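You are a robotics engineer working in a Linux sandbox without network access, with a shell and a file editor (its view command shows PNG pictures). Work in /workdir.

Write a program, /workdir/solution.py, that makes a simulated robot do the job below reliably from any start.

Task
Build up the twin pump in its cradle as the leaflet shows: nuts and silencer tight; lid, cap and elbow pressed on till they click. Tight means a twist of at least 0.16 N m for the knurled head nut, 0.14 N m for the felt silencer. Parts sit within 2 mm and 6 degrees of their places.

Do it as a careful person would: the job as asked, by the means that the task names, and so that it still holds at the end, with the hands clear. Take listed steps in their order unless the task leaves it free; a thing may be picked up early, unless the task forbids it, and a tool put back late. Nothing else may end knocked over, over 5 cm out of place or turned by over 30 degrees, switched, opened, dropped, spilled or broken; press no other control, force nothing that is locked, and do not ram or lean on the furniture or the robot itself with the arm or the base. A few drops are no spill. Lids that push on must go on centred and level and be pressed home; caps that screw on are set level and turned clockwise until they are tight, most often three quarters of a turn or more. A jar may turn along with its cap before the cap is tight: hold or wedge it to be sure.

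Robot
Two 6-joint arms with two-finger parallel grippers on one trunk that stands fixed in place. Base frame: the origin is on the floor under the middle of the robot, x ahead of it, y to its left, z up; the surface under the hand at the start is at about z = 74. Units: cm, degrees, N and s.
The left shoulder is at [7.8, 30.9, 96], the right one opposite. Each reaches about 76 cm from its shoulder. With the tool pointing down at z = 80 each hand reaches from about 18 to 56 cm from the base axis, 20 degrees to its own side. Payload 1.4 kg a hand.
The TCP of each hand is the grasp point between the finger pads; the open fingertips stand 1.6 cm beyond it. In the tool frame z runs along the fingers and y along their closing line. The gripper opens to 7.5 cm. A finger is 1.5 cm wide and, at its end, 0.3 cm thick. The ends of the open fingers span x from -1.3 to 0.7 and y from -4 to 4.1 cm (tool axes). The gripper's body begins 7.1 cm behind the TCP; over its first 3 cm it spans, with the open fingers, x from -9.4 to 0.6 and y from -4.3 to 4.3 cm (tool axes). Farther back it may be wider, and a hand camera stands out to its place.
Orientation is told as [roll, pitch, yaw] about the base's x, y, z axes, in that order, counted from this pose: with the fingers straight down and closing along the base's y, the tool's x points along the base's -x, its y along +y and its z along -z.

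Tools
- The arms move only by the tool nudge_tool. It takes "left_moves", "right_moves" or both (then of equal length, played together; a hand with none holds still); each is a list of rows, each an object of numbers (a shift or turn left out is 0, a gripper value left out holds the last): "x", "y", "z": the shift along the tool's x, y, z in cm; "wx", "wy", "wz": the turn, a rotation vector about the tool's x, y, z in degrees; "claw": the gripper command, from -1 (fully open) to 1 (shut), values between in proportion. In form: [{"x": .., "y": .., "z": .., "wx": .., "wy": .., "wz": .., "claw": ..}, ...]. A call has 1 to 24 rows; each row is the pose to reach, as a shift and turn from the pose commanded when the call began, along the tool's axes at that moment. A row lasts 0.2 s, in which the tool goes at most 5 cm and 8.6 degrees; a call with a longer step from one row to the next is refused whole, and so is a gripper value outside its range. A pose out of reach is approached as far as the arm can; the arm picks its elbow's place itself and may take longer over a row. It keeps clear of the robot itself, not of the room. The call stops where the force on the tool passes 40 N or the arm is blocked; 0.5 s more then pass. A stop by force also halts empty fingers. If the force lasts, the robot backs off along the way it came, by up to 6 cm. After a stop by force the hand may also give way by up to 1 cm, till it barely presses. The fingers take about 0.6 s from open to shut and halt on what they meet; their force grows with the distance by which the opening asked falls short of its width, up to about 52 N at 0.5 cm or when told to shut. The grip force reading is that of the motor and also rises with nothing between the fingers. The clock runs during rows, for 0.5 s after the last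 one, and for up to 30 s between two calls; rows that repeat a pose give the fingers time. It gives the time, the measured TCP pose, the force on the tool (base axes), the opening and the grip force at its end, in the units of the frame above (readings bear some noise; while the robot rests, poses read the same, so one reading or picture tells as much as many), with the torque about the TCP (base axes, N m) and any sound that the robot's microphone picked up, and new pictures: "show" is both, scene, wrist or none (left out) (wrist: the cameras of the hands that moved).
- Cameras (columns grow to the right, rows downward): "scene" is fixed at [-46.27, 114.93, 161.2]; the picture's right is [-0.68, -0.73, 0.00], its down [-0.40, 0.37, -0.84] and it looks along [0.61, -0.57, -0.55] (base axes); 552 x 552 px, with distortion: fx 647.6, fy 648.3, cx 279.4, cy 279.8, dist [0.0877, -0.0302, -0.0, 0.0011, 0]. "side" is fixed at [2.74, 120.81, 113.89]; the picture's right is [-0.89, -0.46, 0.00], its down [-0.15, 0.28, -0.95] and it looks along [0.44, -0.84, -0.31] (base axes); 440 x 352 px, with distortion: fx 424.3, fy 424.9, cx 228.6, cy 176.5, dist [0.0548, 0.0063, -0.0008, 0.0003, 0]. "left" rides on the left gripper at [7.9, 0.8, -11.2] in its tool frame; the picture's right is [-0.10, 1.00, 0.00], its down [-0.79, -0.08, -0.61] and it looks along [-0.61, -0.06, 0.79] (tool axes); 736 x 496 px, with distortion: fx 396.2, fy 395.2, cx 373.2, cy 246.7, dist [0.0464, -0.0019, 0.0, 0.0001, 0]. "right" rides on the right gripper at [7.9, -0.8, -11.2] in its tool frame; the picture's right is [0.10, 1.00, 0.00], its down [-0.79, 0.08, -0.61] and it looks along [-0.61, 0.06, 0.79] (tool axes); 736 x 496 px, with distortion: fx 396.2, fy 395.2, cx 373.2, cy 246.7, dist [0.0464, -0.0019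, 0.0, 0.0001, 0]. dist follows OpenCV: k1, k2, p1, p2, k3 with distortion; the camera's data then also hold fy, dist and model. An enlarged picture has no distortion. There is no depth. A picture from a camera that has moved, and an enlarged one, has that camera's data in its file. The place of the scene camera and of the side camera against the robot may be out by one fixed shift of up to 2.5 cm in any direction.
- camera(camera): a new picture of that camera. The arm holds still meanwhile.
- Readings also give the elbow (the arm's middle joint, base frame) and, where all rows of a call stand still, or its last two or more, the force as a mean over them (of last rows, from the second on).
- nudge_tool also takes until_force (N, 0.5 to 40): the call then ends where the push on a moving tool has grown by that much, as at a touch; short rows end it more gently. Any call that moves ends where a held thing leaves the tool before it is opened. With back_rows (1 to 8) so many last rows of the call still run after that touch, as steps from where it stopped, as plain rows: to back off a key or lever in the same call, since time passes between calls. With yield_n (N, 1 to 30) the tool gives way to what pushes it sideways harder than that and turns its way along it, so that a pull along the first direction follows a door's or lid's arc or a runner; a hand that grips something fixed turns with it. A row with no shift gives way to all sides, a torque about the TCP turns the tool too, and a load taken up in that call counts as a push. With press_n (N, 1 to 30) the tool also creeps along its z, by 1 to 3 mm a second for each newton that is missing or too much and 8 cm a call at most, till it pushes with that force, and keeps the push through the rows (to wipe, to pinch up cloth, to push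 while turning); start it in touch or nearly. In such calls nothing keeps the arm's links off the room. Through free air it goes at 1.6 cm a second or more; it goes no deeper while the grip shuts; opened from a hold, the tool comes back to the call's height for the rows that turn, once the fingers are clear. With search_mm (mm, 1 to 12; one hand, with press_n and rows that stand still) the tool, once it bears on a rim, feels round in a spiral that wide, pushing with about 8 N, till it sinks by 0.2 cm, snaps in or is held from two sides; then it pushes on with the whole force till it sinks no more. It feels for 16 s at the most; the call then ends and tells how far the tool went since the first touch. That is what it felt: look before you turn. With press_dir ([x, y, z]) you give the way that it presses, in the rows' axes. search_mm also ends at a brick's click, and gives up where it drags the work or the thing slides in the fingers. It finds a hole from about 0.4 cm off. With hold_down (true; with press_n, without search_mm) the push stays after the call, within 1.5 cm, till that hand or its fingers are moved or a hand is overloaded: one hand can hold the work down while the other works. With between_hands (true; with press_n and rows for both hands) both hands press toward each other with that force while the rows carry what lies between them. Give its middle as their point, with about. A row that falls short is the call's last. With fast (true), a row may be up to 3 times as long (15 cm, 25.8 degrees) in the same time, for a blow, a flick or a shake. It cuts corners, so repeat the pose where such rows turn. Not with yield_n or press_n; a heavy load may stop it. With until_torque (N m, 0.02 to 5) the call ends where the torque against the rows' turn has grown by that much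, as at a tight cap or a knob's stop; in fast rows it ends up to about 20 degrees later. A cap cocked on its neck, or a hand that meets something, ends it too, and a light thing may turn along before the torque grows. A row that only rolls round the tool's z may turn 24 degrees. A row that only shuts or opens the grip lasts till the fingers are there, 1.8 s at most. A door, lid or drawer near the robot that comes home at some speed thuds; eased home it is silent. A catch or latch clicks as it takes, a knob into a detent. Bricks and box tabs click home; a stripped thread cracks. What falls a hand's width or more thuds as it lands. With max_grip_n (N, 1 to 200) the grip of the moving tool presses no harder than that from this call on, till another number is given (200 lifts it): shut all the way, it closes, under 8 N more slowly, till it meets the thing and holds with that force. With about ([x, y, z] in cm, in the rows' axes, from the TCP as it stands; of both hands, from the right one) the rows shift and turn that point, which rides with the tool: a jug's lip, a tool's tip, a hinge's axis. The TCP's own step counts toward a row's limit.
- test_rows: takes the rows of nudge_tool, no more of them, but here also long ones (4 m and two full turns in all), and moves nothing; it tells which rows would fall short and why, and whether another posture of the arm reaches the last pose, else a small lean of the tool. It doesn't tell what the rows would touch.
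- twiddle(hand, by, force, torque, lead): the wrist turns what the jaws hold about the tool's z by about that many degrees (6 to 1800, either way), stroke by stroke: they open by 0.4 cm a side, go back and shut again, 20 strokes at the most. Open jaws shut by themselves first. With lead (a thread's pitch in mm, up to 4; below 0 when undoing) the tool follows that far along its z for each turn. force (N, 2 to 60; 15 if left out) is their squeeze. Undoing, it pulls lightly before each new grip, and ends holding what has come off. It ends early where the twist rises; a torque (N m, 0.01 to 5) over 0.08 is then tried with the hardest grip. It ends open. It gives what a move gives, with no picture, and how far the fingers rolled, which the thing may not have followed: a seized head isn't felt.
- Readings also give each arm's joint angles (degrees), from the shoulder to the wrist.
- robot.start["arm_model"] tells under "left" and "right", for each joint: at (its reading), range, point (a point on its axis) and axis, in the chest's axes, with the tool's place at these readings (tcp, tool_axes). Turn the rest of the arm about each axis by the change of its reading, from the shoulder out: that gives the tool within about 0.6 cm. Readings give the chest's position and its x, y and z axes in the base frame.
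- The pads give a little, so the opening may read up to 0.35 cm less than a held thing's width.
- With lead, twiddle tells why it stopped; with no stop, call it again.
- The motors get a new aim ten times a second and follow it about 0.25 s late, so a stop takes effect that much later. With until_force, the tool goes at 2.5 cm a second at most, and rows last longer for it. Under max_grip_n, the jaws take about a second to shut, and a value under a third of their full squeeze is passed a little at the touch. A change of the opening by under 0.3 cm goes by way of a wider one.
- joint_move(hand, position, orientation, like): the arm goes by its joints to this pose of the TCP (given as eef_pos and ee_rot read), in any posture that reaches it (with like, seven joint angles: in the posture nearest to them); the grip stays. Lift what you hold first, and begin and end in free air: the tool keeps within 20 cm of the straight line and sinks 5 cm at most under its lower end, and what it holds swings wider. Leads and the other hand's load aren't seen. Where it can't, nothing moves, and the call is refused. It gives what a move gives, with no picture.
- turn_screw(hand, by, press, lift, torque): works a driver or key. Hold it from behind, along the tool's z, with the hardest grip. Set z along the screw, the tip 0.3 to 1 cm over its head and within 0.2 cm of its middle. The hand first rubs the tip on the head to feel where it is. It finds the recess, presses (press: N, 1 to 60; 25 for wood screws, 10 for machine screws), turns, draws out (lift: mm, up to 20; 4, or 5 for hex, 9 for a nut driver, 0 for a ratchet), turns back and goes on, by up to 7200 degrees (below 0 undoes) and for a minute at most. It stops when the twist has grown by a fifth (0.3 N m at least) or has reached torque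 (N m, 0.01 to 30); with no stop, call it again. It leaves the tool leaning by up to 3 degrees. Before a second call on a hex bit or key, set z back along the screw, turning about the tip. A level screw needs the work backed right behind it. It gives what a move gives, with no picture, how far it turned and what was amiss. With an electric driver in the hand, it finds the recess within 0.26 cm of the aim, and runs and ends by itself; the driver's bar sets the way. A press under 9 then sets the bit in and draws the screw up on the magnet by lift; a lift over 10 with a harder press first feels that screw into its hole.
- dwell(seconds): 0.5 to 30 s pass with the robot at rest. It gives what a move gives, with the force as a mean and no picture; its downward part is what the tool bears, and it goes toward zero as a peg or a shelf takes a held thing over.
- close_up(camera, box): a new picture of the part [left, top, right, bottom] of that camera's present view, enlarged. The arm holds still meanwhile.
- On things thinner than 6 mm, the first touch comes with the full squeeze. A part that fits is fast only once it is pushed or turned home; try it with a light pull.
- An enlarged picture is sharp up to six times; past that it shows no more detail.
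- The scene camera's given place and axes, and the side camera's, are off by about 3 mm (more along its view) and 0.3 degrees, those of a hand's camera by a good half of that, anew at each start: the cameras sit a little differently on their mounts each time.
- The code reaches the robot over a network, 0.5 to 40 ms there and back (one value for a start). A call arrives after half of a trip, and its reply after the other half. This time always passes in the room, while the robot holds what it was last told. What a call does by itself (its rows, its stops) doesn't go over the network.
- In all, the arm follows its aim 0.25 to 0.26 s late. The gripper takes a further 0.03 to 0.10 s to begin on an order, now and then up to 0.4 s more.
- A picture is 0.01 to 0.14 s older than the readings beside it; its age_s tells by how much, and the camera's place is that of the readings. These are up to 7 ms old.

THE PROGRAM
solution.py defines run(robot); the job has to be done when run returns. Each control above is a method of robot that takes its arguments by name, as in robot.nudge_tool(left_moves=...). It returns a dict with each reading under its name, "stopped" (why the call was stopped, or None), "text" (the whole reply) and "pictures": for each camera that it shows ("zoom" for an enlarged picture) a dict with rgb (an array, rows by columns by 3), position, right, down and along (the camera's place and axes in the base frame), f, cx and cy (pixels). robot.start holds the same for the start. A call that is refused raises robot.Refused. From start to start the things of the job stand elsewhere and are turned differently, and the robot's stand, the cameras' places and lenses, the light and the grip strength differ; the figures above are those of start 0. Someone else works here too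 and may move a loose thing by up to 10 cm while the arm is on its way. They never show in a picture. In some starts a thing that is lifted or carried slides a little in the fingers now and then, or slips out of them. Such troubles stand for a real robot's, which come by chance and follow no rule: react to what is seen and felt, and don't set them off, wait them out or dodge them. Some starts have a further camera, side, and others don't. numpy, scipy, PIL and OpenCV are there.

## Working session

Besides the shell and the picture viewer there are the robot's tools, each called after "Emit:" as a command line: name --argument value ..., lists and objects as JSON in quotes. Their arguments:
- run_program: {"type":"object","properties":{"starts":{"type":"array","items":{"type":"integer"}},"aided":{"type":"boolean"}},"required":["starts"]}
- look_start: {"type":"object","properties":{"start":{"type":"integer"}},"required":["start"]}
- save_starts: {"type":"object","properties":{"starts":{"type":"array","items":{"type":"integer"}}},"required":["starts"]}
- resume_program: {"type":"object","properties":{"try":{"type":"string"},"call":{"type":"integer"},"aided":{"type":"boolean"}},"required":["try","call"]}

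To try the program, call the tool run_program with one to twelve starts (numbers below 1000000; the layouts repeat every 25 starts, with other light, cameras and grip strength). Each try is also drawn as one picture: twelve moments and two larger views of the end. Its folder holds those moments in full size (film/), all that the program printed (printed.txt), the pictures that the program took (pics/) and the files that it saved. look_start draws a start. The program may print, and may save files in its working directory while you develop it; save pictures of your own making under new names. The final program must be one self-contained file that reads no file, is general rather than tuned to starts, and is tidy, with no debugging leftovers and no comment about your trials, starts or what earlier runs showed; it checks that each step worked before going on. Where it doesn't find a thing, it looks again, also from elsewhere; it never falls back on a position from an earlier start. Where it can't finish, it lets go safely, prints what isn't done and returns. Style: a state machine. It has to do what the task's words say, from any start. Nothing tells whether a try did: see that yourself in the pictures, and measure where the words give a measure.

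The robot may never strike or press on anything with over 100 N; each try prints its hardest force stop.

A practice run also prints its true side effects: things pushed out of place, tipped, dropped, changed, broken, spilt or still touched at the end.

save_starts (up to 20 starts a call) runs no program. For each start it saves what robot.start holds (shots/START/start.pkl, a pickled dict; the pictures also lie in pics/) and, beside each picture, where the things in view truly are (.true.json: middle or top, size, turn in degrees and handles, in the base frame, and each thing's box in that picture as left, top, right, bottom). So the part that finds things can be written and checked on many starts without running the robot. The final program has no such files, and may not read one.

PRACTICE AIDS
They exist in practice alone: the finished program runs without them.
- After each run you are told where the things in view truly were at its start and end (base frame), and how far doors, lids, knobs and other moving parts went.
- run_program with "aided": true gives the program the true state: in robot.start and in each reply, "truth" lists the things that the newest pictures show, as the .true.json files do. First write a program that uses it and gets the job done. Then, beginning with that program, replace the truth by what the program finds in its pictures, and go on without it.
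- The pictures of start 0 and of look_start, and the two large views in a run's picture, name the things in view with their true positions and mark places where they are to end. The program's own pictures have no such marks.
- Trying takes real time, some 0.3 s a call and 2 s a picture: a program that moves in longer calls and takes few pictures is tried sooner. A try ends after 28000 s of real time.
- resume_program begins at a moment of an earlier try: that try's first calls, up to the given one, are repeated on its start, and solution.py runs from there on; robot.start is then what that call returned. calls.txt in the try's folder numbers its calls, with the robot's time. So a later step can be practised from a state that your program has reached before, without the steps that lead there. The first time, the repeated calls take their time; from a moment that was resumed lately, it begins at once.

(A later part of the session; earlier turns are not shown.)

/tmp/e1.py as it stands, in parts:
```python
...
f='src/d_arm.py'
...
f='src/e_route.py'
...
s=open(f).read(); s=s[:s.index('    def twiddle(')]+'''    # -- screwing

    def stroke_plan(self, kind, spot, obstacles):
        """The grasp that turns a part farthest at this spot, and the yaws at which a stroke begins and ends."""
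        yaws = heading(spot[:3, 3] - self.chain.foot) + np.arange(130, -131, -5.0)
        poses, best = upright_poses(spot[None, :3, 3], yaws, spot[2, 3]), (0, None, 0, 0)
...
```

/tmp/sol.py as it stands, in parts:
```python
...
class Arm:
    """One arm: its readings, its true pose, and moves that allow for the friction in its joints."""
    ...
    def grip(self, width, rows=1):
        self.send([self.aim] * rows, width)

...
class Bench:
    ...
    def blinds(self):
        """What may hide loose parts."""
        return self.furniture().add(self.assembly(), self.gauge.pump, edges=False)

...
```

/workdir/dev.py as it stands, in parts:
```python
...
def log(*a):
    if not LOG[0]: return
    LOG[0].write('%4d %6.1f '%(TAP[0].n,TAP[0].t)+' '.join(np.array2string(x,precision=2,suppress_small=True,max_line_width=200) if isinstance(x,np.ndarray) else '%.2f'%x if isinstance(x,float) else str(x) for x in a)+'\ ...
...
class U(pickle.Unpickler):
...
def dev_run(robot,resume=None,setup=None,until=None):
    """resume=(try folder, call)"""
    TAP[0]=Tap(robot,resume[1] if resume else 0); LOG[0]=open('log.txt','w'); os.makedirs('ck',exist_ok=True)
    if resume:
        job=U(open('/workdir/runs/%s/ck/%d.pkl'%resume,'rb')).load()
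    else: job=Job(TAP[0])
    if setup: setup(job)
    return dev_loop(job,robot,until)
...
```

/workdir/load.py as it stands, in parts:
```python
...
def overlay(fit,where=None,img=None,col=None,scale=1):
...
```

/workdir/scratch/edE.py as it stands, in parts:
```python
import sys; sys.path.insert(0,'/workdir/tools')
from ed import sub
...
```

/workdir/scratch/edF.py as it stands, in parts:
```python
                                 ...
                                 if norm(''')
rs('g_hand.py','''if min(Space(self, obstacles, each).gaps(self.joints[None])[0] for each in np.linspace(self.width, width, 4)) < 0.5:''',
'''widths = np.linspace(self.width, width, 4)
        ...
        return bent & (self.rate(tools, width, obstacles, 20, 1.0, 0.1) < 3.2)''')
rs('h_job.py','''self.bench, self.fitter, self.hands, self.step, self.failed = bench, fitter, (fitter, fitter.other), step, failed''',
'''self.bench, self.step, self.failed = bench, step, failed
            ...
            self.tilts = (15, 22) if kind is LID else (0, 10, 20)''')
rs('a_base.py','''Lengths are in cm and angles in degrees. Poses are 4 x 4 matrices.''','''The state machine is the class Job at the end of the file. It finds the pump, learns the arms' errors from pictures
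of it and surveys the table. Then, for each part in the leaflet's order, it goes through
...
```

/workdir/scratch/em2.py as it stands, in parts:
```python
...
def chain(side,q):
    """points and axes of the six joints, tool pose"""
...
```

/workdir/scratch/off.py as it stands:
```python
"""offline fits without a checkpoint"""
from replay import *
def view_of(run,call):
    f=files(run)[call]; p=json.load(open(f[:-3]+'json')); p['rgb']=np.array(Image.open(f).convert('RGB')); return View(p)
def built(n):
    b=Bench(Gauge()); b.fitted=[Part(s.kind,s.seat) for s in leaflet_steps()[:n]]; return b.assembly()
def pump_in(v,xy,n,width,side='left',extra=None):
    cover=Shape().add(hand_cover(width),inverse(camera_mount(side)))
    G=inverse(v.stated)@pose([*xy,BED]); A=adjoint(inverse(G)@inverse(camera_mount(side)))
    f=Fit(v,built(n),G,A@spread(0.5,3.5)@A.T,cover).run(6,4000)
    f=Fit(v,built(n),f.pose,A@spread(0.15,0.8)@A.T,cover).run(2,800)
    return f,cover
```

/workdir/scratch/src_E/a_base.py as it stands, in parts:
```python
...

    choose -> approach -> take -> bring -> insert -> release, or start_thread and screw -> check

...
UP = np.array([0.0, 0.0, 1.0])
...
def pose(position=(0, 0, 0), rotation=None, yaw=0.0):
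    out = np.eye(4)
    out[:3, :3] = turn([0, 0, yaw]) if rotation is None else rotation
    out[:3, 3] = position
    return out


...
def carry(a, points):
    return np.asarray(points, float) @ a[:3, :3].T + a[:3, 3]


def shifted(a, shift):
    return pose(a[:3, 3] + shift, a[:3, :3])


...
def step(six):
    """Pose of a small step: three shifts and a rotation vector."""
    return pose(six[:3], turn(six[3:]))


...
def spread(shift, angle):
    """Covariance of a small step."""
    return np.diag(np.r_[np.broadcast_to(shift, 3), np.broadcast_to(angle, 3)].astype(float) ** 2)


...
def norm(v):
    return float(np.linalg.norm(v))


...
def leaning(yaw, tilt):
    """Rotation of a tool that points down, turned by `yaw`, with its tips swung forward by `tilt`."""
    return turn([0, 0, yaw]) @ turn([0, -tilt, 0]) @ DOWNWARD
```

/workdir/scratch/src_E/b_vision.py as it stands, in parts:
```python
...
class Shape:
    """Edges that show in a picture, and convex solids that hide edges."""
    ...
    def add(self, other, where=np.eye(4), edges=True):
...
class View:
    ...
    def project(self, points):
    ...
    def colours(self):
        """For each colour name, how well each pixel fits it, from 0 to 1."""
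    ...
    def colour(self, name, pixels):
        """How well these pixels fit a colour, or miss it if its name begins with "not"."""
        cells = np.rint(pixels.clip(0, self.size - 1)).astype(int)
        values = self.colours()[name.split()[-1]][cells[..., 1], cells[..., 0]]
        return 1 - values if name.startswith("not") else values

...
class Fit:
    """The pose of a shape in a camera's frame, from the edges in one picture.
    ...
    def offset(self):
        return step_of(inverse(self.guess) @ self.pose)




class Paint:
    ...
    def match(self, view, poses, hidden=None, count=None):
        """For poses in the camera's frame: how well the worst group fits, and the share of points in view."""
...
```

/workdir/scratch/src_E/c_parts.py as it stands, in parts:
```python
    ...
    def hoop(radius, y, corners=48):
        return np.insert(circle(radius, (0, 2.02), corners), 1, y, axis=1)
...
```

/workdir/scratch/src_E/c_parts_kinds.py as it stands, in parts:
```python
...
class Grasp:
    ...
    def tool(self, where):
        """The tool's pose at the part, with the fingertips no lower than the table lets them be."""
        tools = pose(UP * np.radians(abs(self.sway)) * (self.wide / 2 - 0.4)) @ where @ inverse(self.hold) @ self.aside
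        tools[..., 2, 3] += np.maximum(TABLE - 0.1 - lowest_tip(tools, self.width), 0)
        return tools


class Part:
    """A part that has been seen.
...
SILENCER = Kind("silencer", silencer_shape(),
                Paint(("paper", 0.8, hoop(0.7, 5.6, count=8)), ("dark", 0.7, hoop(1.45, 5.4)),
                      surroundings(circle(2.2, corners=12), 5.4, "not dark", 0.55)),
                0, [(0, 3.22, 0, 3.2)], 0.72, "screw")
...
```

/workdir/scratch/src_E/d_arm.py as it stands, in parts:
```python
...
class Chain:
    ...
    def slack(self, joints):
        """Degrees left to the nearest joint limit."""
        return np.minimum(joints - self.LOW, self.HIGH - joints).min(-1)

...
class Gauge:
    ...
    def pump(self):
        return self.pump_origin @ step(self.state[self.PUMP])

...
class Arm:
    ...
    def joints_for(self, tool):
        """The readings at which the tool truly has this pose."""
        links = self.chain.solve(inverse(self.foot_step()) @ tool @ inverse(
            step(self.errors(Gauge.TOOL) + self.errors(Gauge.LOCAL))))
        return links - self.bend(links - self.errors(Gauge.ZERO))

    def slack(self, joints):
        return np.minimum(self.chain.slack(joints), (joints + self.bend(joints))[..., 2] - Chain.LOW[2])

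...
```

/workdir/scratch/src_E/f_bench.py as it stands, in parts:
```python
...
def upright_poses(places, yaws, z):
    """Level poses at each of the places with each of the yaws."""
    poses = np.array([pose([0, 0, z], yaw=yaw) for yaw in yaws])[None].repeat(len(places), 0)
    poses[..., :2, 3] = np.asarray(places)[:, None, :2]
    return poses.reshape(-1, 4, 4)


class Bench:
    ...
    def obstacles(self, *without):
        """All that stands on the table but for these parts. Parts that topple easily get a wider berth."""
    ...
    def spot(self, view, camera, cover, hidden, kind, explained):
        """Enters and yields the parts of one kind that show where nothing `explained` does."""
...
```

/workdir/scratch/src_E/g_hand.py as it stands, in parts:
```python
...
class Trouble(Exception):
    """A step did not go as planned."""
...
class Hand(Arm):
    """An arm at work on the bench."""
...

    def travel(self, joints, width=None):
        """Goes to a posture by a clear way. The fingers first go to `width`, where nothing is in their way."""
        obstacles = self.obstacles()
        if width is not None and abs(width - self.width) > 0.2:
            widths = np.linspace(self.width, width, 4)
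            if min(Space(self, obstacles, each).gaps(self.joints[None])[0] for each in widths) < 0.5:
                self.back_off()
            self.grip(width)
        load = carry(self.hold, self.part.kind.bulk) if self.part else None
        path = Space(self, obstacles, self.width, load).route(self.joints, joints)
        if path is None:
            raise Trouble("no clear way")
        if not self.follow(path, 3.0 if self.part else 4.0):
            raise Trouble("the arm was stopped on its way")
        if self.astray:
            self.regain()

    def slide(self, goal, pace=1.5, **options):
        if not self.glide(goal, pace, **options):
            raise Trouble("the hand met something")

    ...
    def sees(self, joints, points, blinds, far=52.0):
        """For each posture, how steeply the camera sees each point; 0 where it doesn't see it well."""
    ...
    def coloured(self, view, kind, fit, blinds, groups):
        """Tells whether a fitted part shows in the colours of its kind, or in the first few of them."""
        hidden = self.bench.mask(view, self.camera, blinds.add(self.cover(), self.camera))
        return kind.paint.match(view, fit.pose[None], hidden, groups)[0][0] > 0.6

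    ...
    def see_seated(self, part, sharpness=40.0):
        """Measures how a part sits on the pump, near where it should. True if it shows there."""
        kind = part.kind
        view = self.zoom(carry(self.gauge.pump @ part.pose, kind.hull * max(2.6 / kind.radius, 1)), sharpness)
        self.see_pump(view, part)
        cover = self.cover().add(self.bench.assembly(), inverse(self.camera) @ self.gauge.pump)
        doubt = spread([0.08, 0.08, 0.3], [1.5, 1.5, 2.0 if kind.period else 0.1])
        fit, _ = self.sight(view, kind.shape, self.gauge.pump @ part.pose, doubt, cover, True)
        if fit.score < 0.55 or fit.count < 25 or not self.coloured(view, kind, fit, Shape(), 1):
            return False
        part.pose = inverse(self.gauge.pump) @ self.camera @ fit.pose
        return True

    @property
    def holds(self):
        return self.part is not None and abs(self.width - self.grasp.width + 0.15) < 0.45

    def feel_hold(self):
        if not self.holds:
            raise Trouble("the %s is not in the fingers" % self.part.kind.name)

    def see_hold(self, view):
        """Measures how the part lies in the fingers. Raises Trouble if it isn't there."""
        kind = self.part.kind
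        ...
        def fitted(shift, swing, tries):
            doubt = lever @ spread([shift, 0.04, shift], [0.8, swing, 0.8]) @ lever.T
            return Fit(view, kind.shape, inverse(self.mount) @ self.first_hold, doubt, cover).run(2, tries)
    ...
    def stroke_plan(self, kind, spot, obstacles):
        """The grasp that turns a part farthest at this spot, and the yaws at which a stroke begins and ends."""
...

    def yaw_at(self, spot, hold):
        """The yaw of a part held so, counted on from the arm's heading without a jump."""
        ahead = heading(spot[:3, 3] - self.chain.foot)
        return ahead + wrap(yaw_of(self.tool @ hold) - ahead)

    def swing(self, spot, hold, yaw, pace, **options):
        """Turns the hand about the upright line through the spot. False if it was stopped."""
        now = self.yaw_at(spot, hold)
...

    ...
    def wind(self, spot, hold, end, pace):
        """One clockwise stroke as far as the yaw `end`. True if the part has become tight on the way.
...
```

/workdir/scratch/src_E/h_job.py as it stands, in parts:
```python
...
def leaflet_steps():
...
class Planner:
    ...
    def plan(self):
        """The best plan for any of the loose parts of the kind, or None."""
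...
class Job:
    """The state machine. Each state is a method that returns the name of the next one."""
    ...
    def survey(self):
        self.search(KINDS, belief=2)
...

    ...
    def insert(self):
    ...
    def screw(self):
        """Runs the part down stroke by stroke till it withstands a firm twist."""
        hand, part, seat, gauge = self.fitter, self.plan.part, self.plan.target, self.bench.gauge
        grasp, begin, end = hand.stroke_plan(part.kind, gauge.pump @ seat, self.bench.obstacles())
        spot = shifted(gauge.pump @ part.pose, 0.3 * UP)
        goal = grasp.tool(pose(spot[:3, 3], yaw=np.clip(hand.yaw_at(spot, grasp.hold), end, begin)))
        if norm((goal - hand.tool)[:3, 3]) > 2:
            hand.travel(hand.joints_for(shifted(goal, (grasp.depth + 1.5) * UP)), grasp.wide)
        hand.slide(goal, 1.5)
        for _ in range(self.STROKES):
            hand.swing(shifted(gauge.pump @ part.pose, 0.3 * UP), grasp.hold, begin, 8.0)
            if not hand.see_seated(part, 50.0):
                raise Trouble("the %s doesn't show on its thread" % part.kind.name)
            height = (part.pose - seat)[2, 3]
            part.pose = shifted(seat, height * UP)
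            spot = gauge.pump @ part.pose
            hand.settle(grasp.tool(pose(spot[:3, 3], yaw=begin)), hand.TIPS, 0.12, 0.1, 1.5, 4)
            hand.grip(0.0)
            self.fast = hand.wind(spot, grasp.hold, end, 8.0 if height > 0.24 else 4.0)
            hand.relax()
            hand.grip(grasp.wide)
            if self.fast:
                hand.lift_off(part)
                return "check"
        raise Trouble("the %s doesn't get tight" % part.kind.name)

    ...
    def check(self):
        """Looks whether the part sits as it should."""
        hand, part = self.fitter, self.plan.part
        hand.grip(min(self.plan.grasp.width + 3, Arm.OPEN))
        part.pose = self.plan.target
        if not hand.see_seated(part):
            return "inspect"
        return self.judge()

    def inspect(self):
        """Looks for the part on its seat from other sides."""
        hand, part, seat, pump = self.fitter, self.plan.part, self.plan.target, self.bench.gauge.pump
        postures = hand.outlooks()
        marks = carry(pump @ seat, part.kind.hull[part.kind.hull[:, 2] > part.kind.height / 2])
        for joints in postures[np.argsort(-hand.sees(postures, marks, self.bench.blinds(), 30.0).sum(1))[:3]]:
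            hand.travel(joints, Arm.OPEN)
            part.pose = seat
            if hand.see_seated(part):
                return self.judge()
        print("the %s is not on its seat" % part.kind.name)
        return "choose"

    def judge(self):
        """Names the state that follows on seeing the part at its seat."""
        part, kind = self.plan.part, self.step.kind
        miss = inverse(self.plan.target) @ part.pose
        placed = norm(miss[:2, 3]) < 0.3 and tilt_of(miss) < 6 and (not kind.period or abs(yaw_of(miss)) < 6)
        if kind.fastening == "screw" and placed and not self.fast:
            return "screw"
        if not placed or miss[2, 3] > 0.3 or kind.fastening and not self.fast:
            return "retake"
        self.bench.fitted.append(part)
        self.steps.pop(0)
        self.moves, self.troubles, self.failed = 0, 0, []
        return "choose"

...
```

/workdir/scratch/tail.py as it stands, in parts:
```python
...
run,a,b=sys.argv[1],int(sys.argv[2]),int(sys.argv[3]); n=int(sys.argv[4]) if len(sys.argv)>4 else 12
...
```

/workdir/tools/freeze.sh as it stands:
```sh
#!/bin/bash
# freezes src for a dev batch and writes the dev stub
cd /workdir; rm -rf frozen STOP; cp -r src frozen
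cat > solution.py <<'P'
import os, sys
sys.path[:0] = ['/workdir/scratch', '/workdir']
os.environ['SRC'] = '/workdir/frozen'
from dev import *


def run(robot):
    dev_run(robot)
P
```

View /workdir/tmp.png

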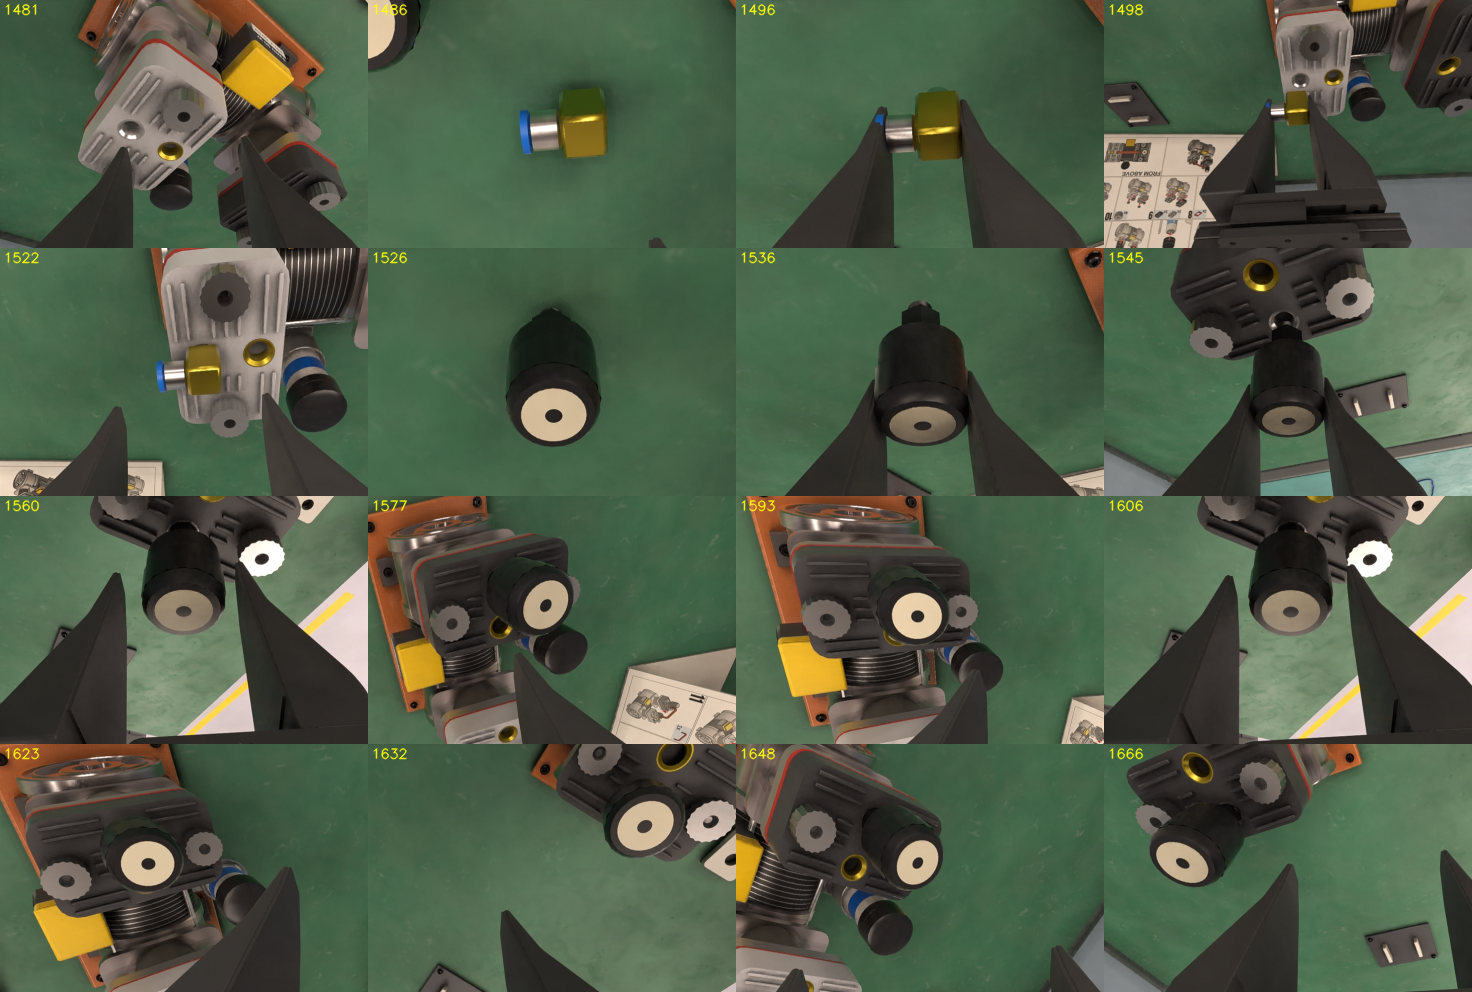

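```bash
cd /workdir; cat > scratch/q2.py <<'E'
from off import *
ims=[]
for c in (1560,1606):
    v=view_of('035_start205',c); f,cover=pump_in(v,(43,31.05),18,4.72); seat=shifted(leaflet_steps()[18].seat,0.3*UP)
    cov=Shape().add(cover).add(built(18),f.pose)
    g=Fit(v,SILENCER.shape,f.pose@seat,spread([0.09,0.09,0.3],[1.5,1.5,.1]),cov).run(2,800)
    px=v.project(carry(g.pose,hoop(0.7,5.6,count=8))).astype(int)
    print(c,round(f.score,2),f.count,round(g.score,2),g.count,g.offset.round(2),SILENCER.paint.match(v,g.pose[None],None,1),v.rgb[px[0,1],px[0,0]],{n:v.colour(n,px*1.).mean().round(2) for n in('paper','plain','light','dark','yellow')},np.median(v.rgb[v.colours()['mat']>.8],0))
    ims+=[overlay(g)[:,200:560]]
E
./py scratch/q2.py; grep -v "nudge_tool$\|camera$\|close_up$" runs/035_start20[2458]/calls.txt | cut -c1-150; ./py scratch/tail.py 035_start204 900 1300 2
```

```text
1560 0.78 197 0.85 151 [ 0.1  -0.06 -0.05 -0.88  0.    0.  ] (array([0.47]), array([1.])) [154 138 113] {'paper': np.float32(0.4), 'plain': np.float32(0.94), 'light': np.float32(0.8), 'dark': np.float32(0.14), 'yellow': np.float32(0.06)} [ 96. 120.  92.]
1606 0.77 203 0.87 150 [ 0.06 -0.08 -0.04 -0.91  0.52  0.  ] (array([0.55]), array([1.])) [158 140 115] {'paper': np.float32(0.47), 'plain': np.float32(0.93), 'light': np.float32(0.84), 'dark': np.float32(0.1), 'yellow': np.float32(0.07)} [ 97. 122.  94.]
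runs/035_start202/calls.txt:3 3.9 s joint_move
runs/035_start202/calls.txt:10 12.9 s joint_move
runs/035_start202/calls.txt:458 555.2 s joint_move
runs/035_start202/calls.txt:1062 1253.3 s joint_move
runs/035_start202/calls.txt:1349 1704.6 s joint_move
runs/035_start202/calls.txt:1371 1724.2 s joint_move
runs/035_start202/calls.txt:1481 1917.7 s joint_move
runs/035_start202/calls.txt:1620 2090.2 s joint_move
runs/035_start204/calls.txt:3 3.8 s joint_move
runs/035_start204/calls.txt:10 12.2 s joint_move
runs/035_start204/calls.txt:944 1091.5 s joint_move
runs/035_start204/calls.txt:969 1119.5 s joint_move
runs/035_start204/calls.txt:1135 1345.6 s joint_move
runs/035_start204/calls.txt:1294 1574.7 s joint_move
runs/035_start204/calls.txt:1312 1591.5 s joint_move
runs/035_start204/calls.txt:1562 1941.7 s joint_move
runs/035_start205/calls.txt:3 3.8 s joint_move
runs/035_start205/calls.txt:10 12.2 s joint_move
runs/035_start205/calls.txt:764 821.9 s joint_move
runs/035_start205/calls.txt:1009 1133.5 s joint_move
runs/035_start205/calls.txt:1157 1349.4 s joint_move
runs/035_start205/calls.txt:1322 1588.6 s joint_move
runs/035_start205/calls.txt:1484 1824.3 s joint_move
runs/035_start205/calls.txt:1657 2018.2 s joint_move
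runs/035_start208/calls.txt:3 3.9 s joint_move
runs/035_start208/calls.txt:10 12.0 s joint_move
runs/035_start208/calls.txt:247 362.9 s joint_move
runs/035_start208/calls.txt:413 522.3 s joint_move
runs/035_start208/calls.txt:619 714.9 s joint_move
runs/035_start208/calls.txt:888 1050.0 s joint_move
runs/035_start208/calls.txt:1241 1568.8 s joint_move
runs/035_start208/calls.txt:1412 1817.2 s joint_move
runs/035_start208/calls.txt:1585 2067.7 s joint_move
runs/035_start208/calls.txt:1713 2234.6 s joint_move
[(904, 'z'), (914, 'z'), (936, 'z'), (945, 'z'), (950, 'z'), (966, 'z'), (970, 'l'), (971, 'z'), (973, 'z'), (985, 'z'), (987, 'l'), (993, 'z'), (1010, 'z'), (1011, 'l'), (1028, 'z'), (1035, 'z'), (1043, 'z'), (1053, 'z'), (1060, 'z'), (1069, 'z'), (1076, 'z'), (1083, 'z'), (1092, 'z'), (1114, 'z'), (1132, 'z'), (1136, 'l'), (1137, 'z'), (1139, 'z'), (1151, 'z'), (1153, 'l'), (1159, 'z'), (1174, 'z'), (1184, 'z'), (1191, 'z'), (1200, 'z'), (1207, 'z'), (1214, 'z'), (1224, 'z'), (1234, 'z'), (1244, 'z'), (1254, 'z'), (1275, 'z'), (1291, 'z'), (1295, 'l'), (1296, 'z'), (1298, 'z')]
```

```bash
cd /workdir; ./py scratch/tail.py 035_start204 780 1135 30 'zoom|left' 6 0.33 | cut -c1-10
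```

```text
[(784, 'z'
```

View /workdir/tmp.png

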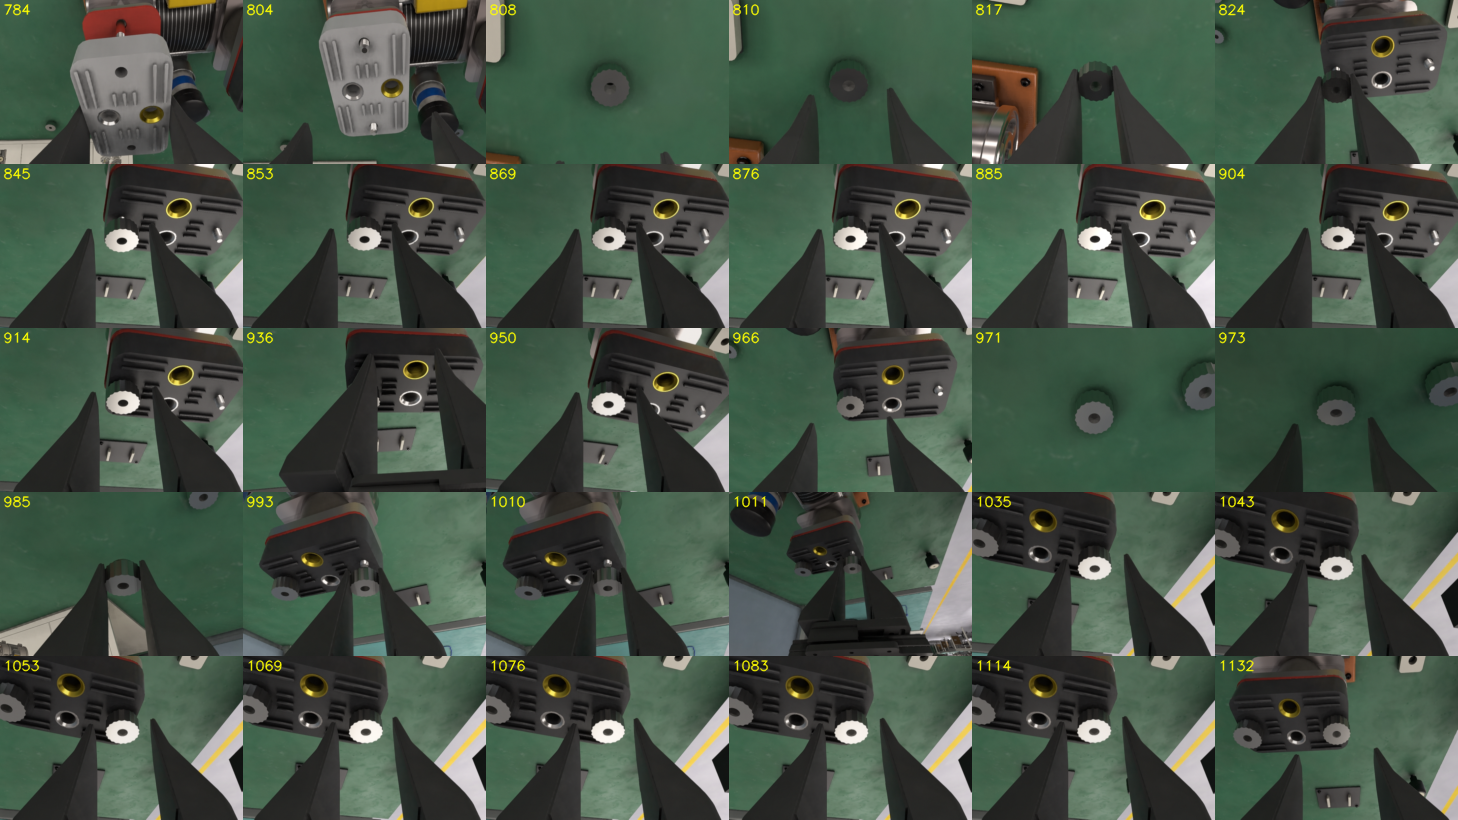

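```bash
cd /workdir; cat runs/03[34]_*/log.txt | grep "   swing" | sed 's/.* w [0-9.]* *//' | sed 's/[0-9.]\+/N/g' | sort | uniq -c | sort -rn | head; cat > tools/rs.py <<'E'
import re
def rs(f,old,new):
    """replace, ignoring white space differences"""
    p='/workdir/src/'+f; s=open(p).read(); rx=r'\s+'.join(map(re.escape,old.split()))
    m=list(re.finditer(rx,s)); assert len(m)==1,(f,old,len(m)); open(p,'w').write(s[:m[0].start()]+new+s[m[0].end():])
E
cat > scratch/q3.py <<'E'
from replay import *
for st in (180,175,183,177,193):
  j=U(open(glob.glob('/workdir/runs/03[34]_start%d/survey.pkl'%st)[0],'rb')).load(); S=leaflet_steps(); h=j.fitter; j.bench.loose=[]
  h.other.joints=h.other.joints_for(pose([22,-52*h.other.chain.sign,102],leaning(-50*h.other.chain.sign,5))); h.other.aim=h.other.joints
  for n in (18,14):
    j.bench.fitted=[Part(s.kind,s.seat) for s in S[:n]]; spot=j.bench.gauge.pump@shifted(S[n].seat,0.8*UP)
    g,b,e=h.stroke_plan(S[n].kind,j.bench.gauge.pump@S[n].seat,j.bench.obstacles())
    T=g.tool(upright_poses(spot[None,:3,3],np.linspace(e,b,12),spot[2,3]))
    print(st,S[n].kind.name,g.tilt,round(b-e),h.slack(h.joints_for(T)).round().astype(int),h.slack(h.joints_for(pose((g.depth+1.5)*UP)@T)).round().astype(int))
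E
./py scratch/q3.py
```

```text
   1382 
     38 stopped in row N (left hand): the torque grew by the amount  
     20 stopped in row N (left hand): the torque grew by the amount 
      6 stopped in row N (right hand): the torque grew by the amount 
      1 stopped in row N (right hand): the torque grew by the amoun 
180 silencer 8 230 [ 3  5  7  9 11 12 12 11 10  8  5  3] [-7 -5 -2  0  1  2  2  1  0 -2 -4 -7]
180 nut 13 225 [ 5 12 17 22 25 27 27 26 23 19 14  6] [ 2  7 12 16 19 21 22 20 17 13  8  3]
175 silencer 13 230 [ 3  8 13 17 20 22 22 20 17 12  7  3] [-6 -1  4  8 11 13 13 11  8  3 -2 -6]
175 nut 13 230 [ 4 14 19 24 27 28 28 27 23 19 14  3] [ 4  8 13 18 21 23 23 21 18 13  8  3]
183 silencer 8 230 [ 3  6  8 10 12 12 12 12 10  8  6  3] [-6 -4 -2  0  2  2  2  2  0 -2 -4 -6]
183 nut 13 225 [ 5 13 18 22 26 27 28 26 23 19 14  7] [ 2  7 12 16 20 22 22 21 17 13  8  4]
177 silencer 13 220 [ 3  8 13 17 20 22 22 20 17 13  8  3] [-7 -2  3  8 11 13 13 11  8  3 -2 -7]
177 nut 13 225 [ 5 16 21 25 28 29 29 27 24 19 14  6] [ 5 10 15 19 22 24 23 22 18 14  9  4]
193 silencer 13 230 [ 4 16 21 26 29 31 31 29 26 22 17  3] [ 3  7 12 17 20 22 22 20 17 13  8  3]
193 nut 13 230 [ 4 22 27 31 35 36 36 35 32 27 23  3] [ 4 16 21 25 29 30 31 29 26 22 17  3]
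```

```bash
cd /workdir; cat > scratch/edG.py <<'E'
import sys; sys.path.insert(0,'/workdir/tools')
from rs import rs
rs('g_hand.py','''def travel(self, joints, width=None):
 """Goes to a posture by a clear way. The fingers first go to `width`, where nothing is in their way."""
 obstacles = self.obstacles()''','''def travel(self, joints, width=None, unchecked=None):
        """Goes to a posture by a clear way. The fingers first go to `width`, where nothing is in their way.

        `unchecked` is a part that has been left on the pump but doesn't count as fitted yet.
        """
        obstacles = self.obstacles()
        if unchecked:
            obstacles.add(unchecked.kind.shape, self.gauge.pump @ unchecked.pose, edges=False)''')
rs('g_hand.py','''if fit.score < 0.55 or fit.count < 25 or not self.coloured(view, kind, fit, Shape(), 1):''',
'''groups = 0 if kind.fastening == "screw" and fit.score > 0.7 else 1
        if fit.score < 0.55 or fit.count < 25 or not self.coloured(view, kind, fit, Shape(), groups):''')
rs('g_hand.py','''@property
 def holds(self):
 return self.part is not None and abs(self.width - self.grasp.width + 0.15) < 0.45''','''def spans(self, width):
        """Tells whether the shut fingers have met something of this width."""
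        return abs(self.width - width + 0.15) < 0.45

    @property
    def holds(self):
        return self.part is not None and self.spans(self.grasp.width)''')
rs('g_hand.py','''def yaw_at(self, spot, hold):''','''def come_over(self, part, grasp, poses):
        """Brings the open hand over a part on the pump, for the handiest of these poses of it. Returns that pose."""
        postures = self.joints_for(pose((grasp.depth + 0.9) * UP) @ grasp.tool(poses))
        best = np.argmax(self.slack(postures))
        self.travel(postures[best], grasp.wide, part)
        return poses[best]

    def yaw_at(self, spot, hold):''')
rs('h_job.py','''goal = grasp.tool(pose(spot[:3, 3], yaw=np.clip(hand.yaw_at(spot, grasp.hold), end, begin)))
 if norm((goal - hand.tool)[:3, 3]) > 2:
 hand.travel(hand.joints_for(shifted(goal, (grasp.depth + 1.5) * UP)), grasp.wide)
 hand.slide(goal, 1.5)
 for _ in range(self.STROKES):
 hand.swing(shifted(gauge.pump @ part.pose, 0.3 * UP), grasp.hold, begin, 8.0)
 if not hand.see_seated(part, 50.0):
 raise Trouble("the %s doesn't show on its thread" % part.kind.name)
 height = (part.pose - seat)[2, 3]''','''where = pose(spot[:3, 3], yaw=np.clip(hand.yaw_at(spot, grasp.hold), end, begin))
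        if norm((grasp.tool(where) - hand.tool)[:3, 3]) > 2:
            yaws = np.linspace(end, begin, 15)
            where = hand.come_over(part, grasp, upright_poses(spot[None, :3, 3], yaws, spot[2, 3]))
        hand.slide(grasp.tool(where), 1.5)
        for _ in range(self.STROKES):
            if not hand.swing(shifted(gauge.pump @ part.pose, 0.3 * UP), grasp.hold, begin, 8.0):
                raise Trouble("the hand was stopped as it turned back")
            seen = hand.see_seated(part, 50.0)
            height = (part.pose - seat)[2, 3] * (1 if seen else 0.8)''')
rs('h_job.py','''hand.grip(0.0)
 self.fast = hand.wind(''','''hand.grip(0.0)
            if not hand.spans(grasp.width):
                raise Trouble("the %s is not on its thread" % part.kind.name)
            self.fast = hand.wind(''')
rs('h_job.py','''part.pose = self.plan.target
 if not hand.see_seated(part):
 return "inspect"
 return self.judge()''','''part.pose = self.plan.target
        return "tick_off" if hand.see_seated(part) and self.verdict() == "tick_off" else "inspect"''')
rs('h_job.py','''"""Looks for the part on its seat from other sides."""''','''"""Looks at the seat from other sides, since one view may mislead."""''')
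rs('h_job.py','''for joints in postures[np.argsort(-hand.sees(postures, marks, self.bench.blinds(), 30.0).sum(1))[:3]]:
 hand.travel(joints, Arm.OPEN)
 part.pose = seat
 if hand.see_seated(part):
 return self.judge()
 print("the %s is not on its seat" % part.kind.name)
 return "choose"''','''sighting = None
        for joints in postures[np.argsort(-hand.sees(postures, marks, self.bench.blinds(), 30.0).sum(1))[:3]]:
            part.pose = seat
            hand.travel(joints, Arm.OPEN, part)
            if hand.see_seated(part):
                if self.verdict() != "retake":
                    return self.verdict()
                sighting = part.pose
        if sighting is None:
            print("the %s is not on its seat" % part.kind.name)
            return "choose"
        part.pose = sighting
        return "retake"''')
rs('h_job.py','def judge(self):','def verdict(self):')
rs('h_job.py','''return "retake"
 self.bench.fitted.append(part)''','''return "retake"
        return "tick_off"

    def tick_off(self):
        self.bench.fitted.append(self.plan.part)''')
rs('h_job.py','''self.step.clear * UP)), grasp.wide) hand.slide(shifted(grasp.tool(where), 0.5 * UP), 1.0)''','''self.step.clear * UP)), grasp.wide, part)
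        hand.slide(shifted(grasp.tool(where), 0.5 * UP), 1.0)''')
rs('a_base.py','and screw -> check','and screw -> check -> tick_off')
E
./py scratch/edG.py && tools/build.sh /tmp/sol.py && ./py scratch/lint.py /tmp/sol.py; grep -n "judge" -r src scratch/dry.py dev.py; sed -n '/def screw/,/def recover/p' src/h_job.py | sed -n '36,95p'
```

```text
/tmp/sol.py 2895 lines
lines 2895 >120: 0 >130: 0 trail 0
src/e_route.py:37:        """How near the hand comes to the trunk and to its own arm, by the readings, as the robot itself judges it."""

    def check(self):
        """Looks whether the part sits as it should."""
        hand, part = self.fitter, self.plan.part
        hand.grip(min(self.plan.grasp.width + 3, Arm.OPEN))
        part.pose = self.plan.target
        return "tick_off" if hand.see_seated(part) and self.verdict() == "tick_off" else "inspect"

    def inspect(self):
        """Looks at the seat from other sides, since one view may mislead."""
        hand, part, seat, pump = self.fitter, self.plan.part, self.plan.target, self.bench.gauge.pump
        postures = hand.outlooks()
        marks = carry(pump @ seat, part.kind.hull[part.kind.hull[:, 2] > part.kind.height / 2])
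        sighting = None
        for joints in postures[np.argsort(-hand.sees(postures, marks, self.bench.blinds(), 30.0).sum(1))[:3]]:
            part.pose = seat
            hand.travel(joints, Arm.OPEN, part)
            if hand.see_seated(part):
                if self.verdict() != "retake":
                    return self.verdict()
                sighting = part.pose
        if sighting is None:
            print("the %s is not on its seat" % part.kind.name)
            return "choose"
        part.pose = sighting
        return "retake"

    def verdict(self):
        """Names the state that follows on seeing the part at its seat."""
        part, kind = self.plan.part, self.step.kind
        miss = inverse(self.plan.target) @ part.pose
        placed = norm(miss[:2, 3]) < 0.3 and tilt_of(miss) < 6 and (not kind.period or abs(yaw_of(miss)) < 6)
        if kind.fastening == "screw" and placed and not self.fast:
            return "screw"
        if not placed or miss[2, 3] > 0.3 or kind.fastening and not self.fast:
            return "retake"
        return "tick_off"

    def tick_off(self):
        self.bench.fitted.append(self.plan.part)
        self.steps.pop(0)
        self.moves, self.troubles, self.failed = 0, 0, []
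        return "choose"

    def retake(self):
        """Takes hold of a part that sits badly, to fit it anew."""
        hand, part, grasp, seat = self.fitter, self.plan.part, self.fitter.grasp, self.plan.target
        print("the %s doesn't sit right" % part.kind.name)
        self.troubles += 2
        if self.troubles > self.TROUBLES:
            return "give_up"
        where = self.bench.gauge.pump @ part.pose
        hand.travel(hand.joints_for(shifted(grasp.tool(where), self.step.clear * UP)), grasp.wide, part)
        hand.slide(shifted(grasp.tool(where), 0.5 * UP), 1.0)
        hand.seize(part, grasp, where)
        hand.leave(20, max(part.kind.lead + 1 - hand.over(seat), 0.5), 0.8)
        return "insert"

    # -- trouble and the end
```

```bash
cd /workdir; cat > scratch/edH.py <<'E'
import sys; sys.path.insert(0,'/workdir/tools')
from rs import rs
rs('h_job.py','''sighting = None
 for joints in postures[np.argsort(-hand.sees(postures, marks, self.bench.blinds(), 30.0).sum(1))[:3]]:''',
'''steepness, sighting = hand.sees(postures, marks, self.bench.blinds(), 30.0), None
        for joints in postures[np.argsort(-(steepness * (1.15 - steepness)).sum(1))[:3]]:''')
rs('h_job.py','Looks at the seat from other sides,','Looks at the seat aslant from other sides,')
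E
./py scratch/edH.py && tools/build.sh /tmp/sol.py && ./py scratch/lint.py /tmp/sol.py; timeout 300 ./py scratch/dry2.py 177 | cut -c1-200
./py - <<'E'
from load import *
from PIL import Image
ims=[];labs=[]
for d in sorted(glob.glob('runs/035_*')):
    fs=sorted((f for f in glob.glob(d+'/pics/*.png') if 'left' in f or 'right' in f),key=lambda f:int(os.path.basename(f).split('_')[0]))
    ims.append(np.array(Image.open(fs[-1]).convert('RGB'))); labs.append(d[-3:])
print(os.listdir('runs/035_start200/film'), Image.open('runs/035_start200/film.png').size)
E
```

```text
/tmp/sol.py 2895 lines
lines 2895 >120: 0 >130: 0 trail 0
The pump is built up.
== 177 20 [] fitted 20 s:capaL45 s:lidR0 s:sleeL30 s:valvL25 s:gaskR15 s:blacL5 s:silvR0 cpu 27
['03_193s.png', '06_652s.png', '04_296s.png', '07_803s.png', '10_1604s.png', '11_1967s.png', '05_452s.png', '00_0s.png', '09_1301s.png', '01_53s.png', '02_108s.png', '08_999s.png'] (1280, 1000)
```

View /workdir/runs/035_start208/film.png

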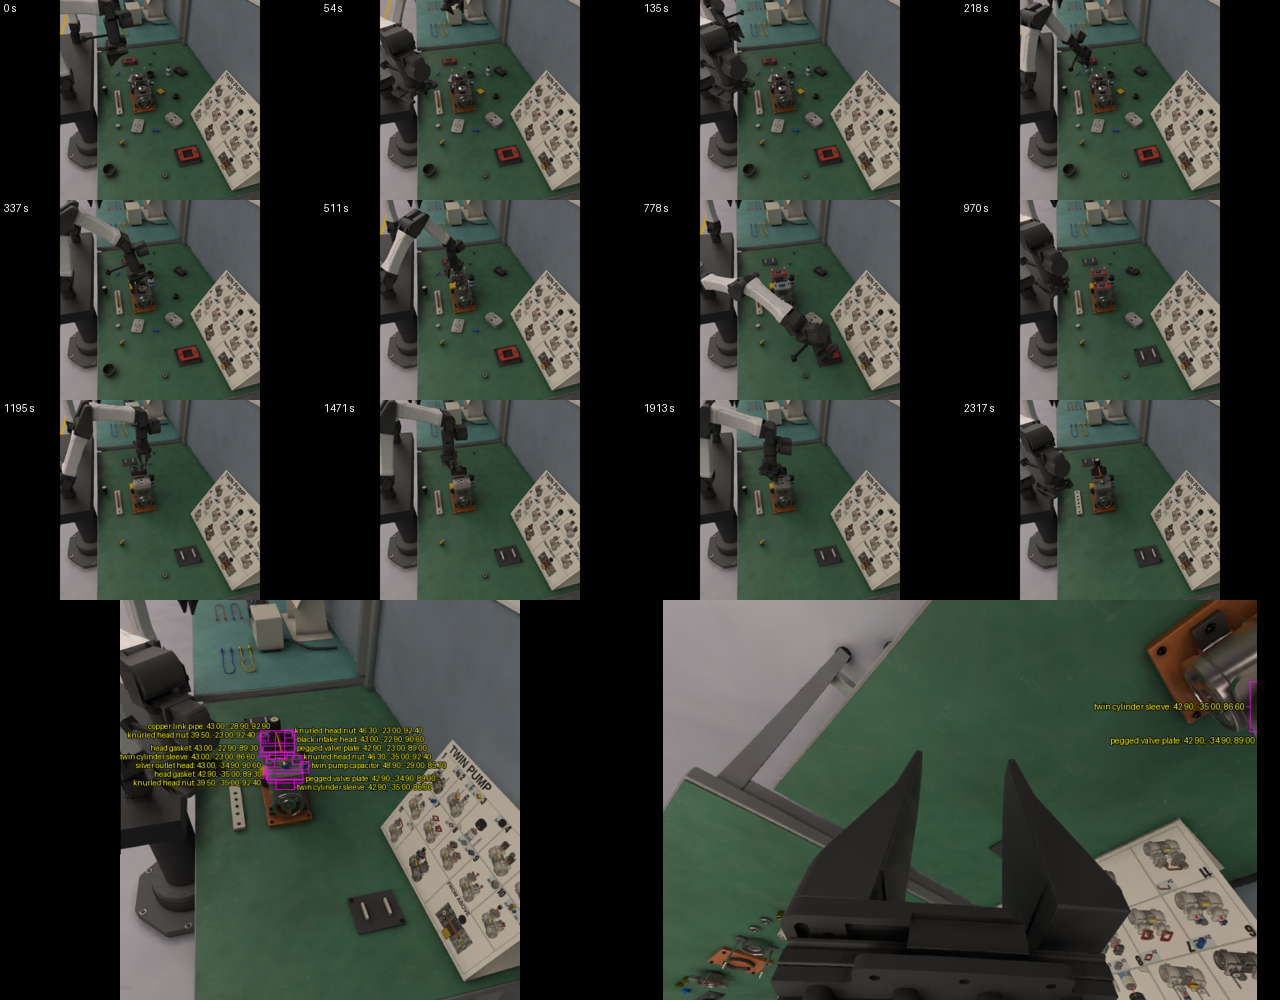

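```bash
cd /workdir; rm -rf runs/035_*/pics runs/035_*/film; rm -rf scratch/src_F; cp -r src scratch/src_F; tools/freeze.sh; cat > solution.py <<'P'
import os, sys
sys.path[:0] = ['/workdir/scratch', '/workdir']
os.environ['SRC'] = '/workdir/frozen'
from dev import *


def force(job):
    check, seated, hit = Job.check, Hand.see_seated, set()
    def forced_check(s):
        r = check(s); log('FORCED check said', r); return 'inspect'
    def forced_seated(s, part, sharp=40.0):
        n = len(s.bench.fitted)
        if sharp == 50.0 and n in (13, 18) and n not in hit:
            hit.add(n); raise Trouble('forced re-entry')
        if sharp == 50.0 and n == 15:
            return False
        return seated(s, part, sharp)
    Job.check, Hand.see_seated = forced_check, forced_seated


def run(robot):
    dev_run(robot, setup=force if os.getcwd()[-3:] in ('213', '217', '221', '230') else None)
P
nohup sh -c 'sleep 5100; touch /workdir/STOP' >/dev/null 2>&1 &
```

```text
(no output)
```

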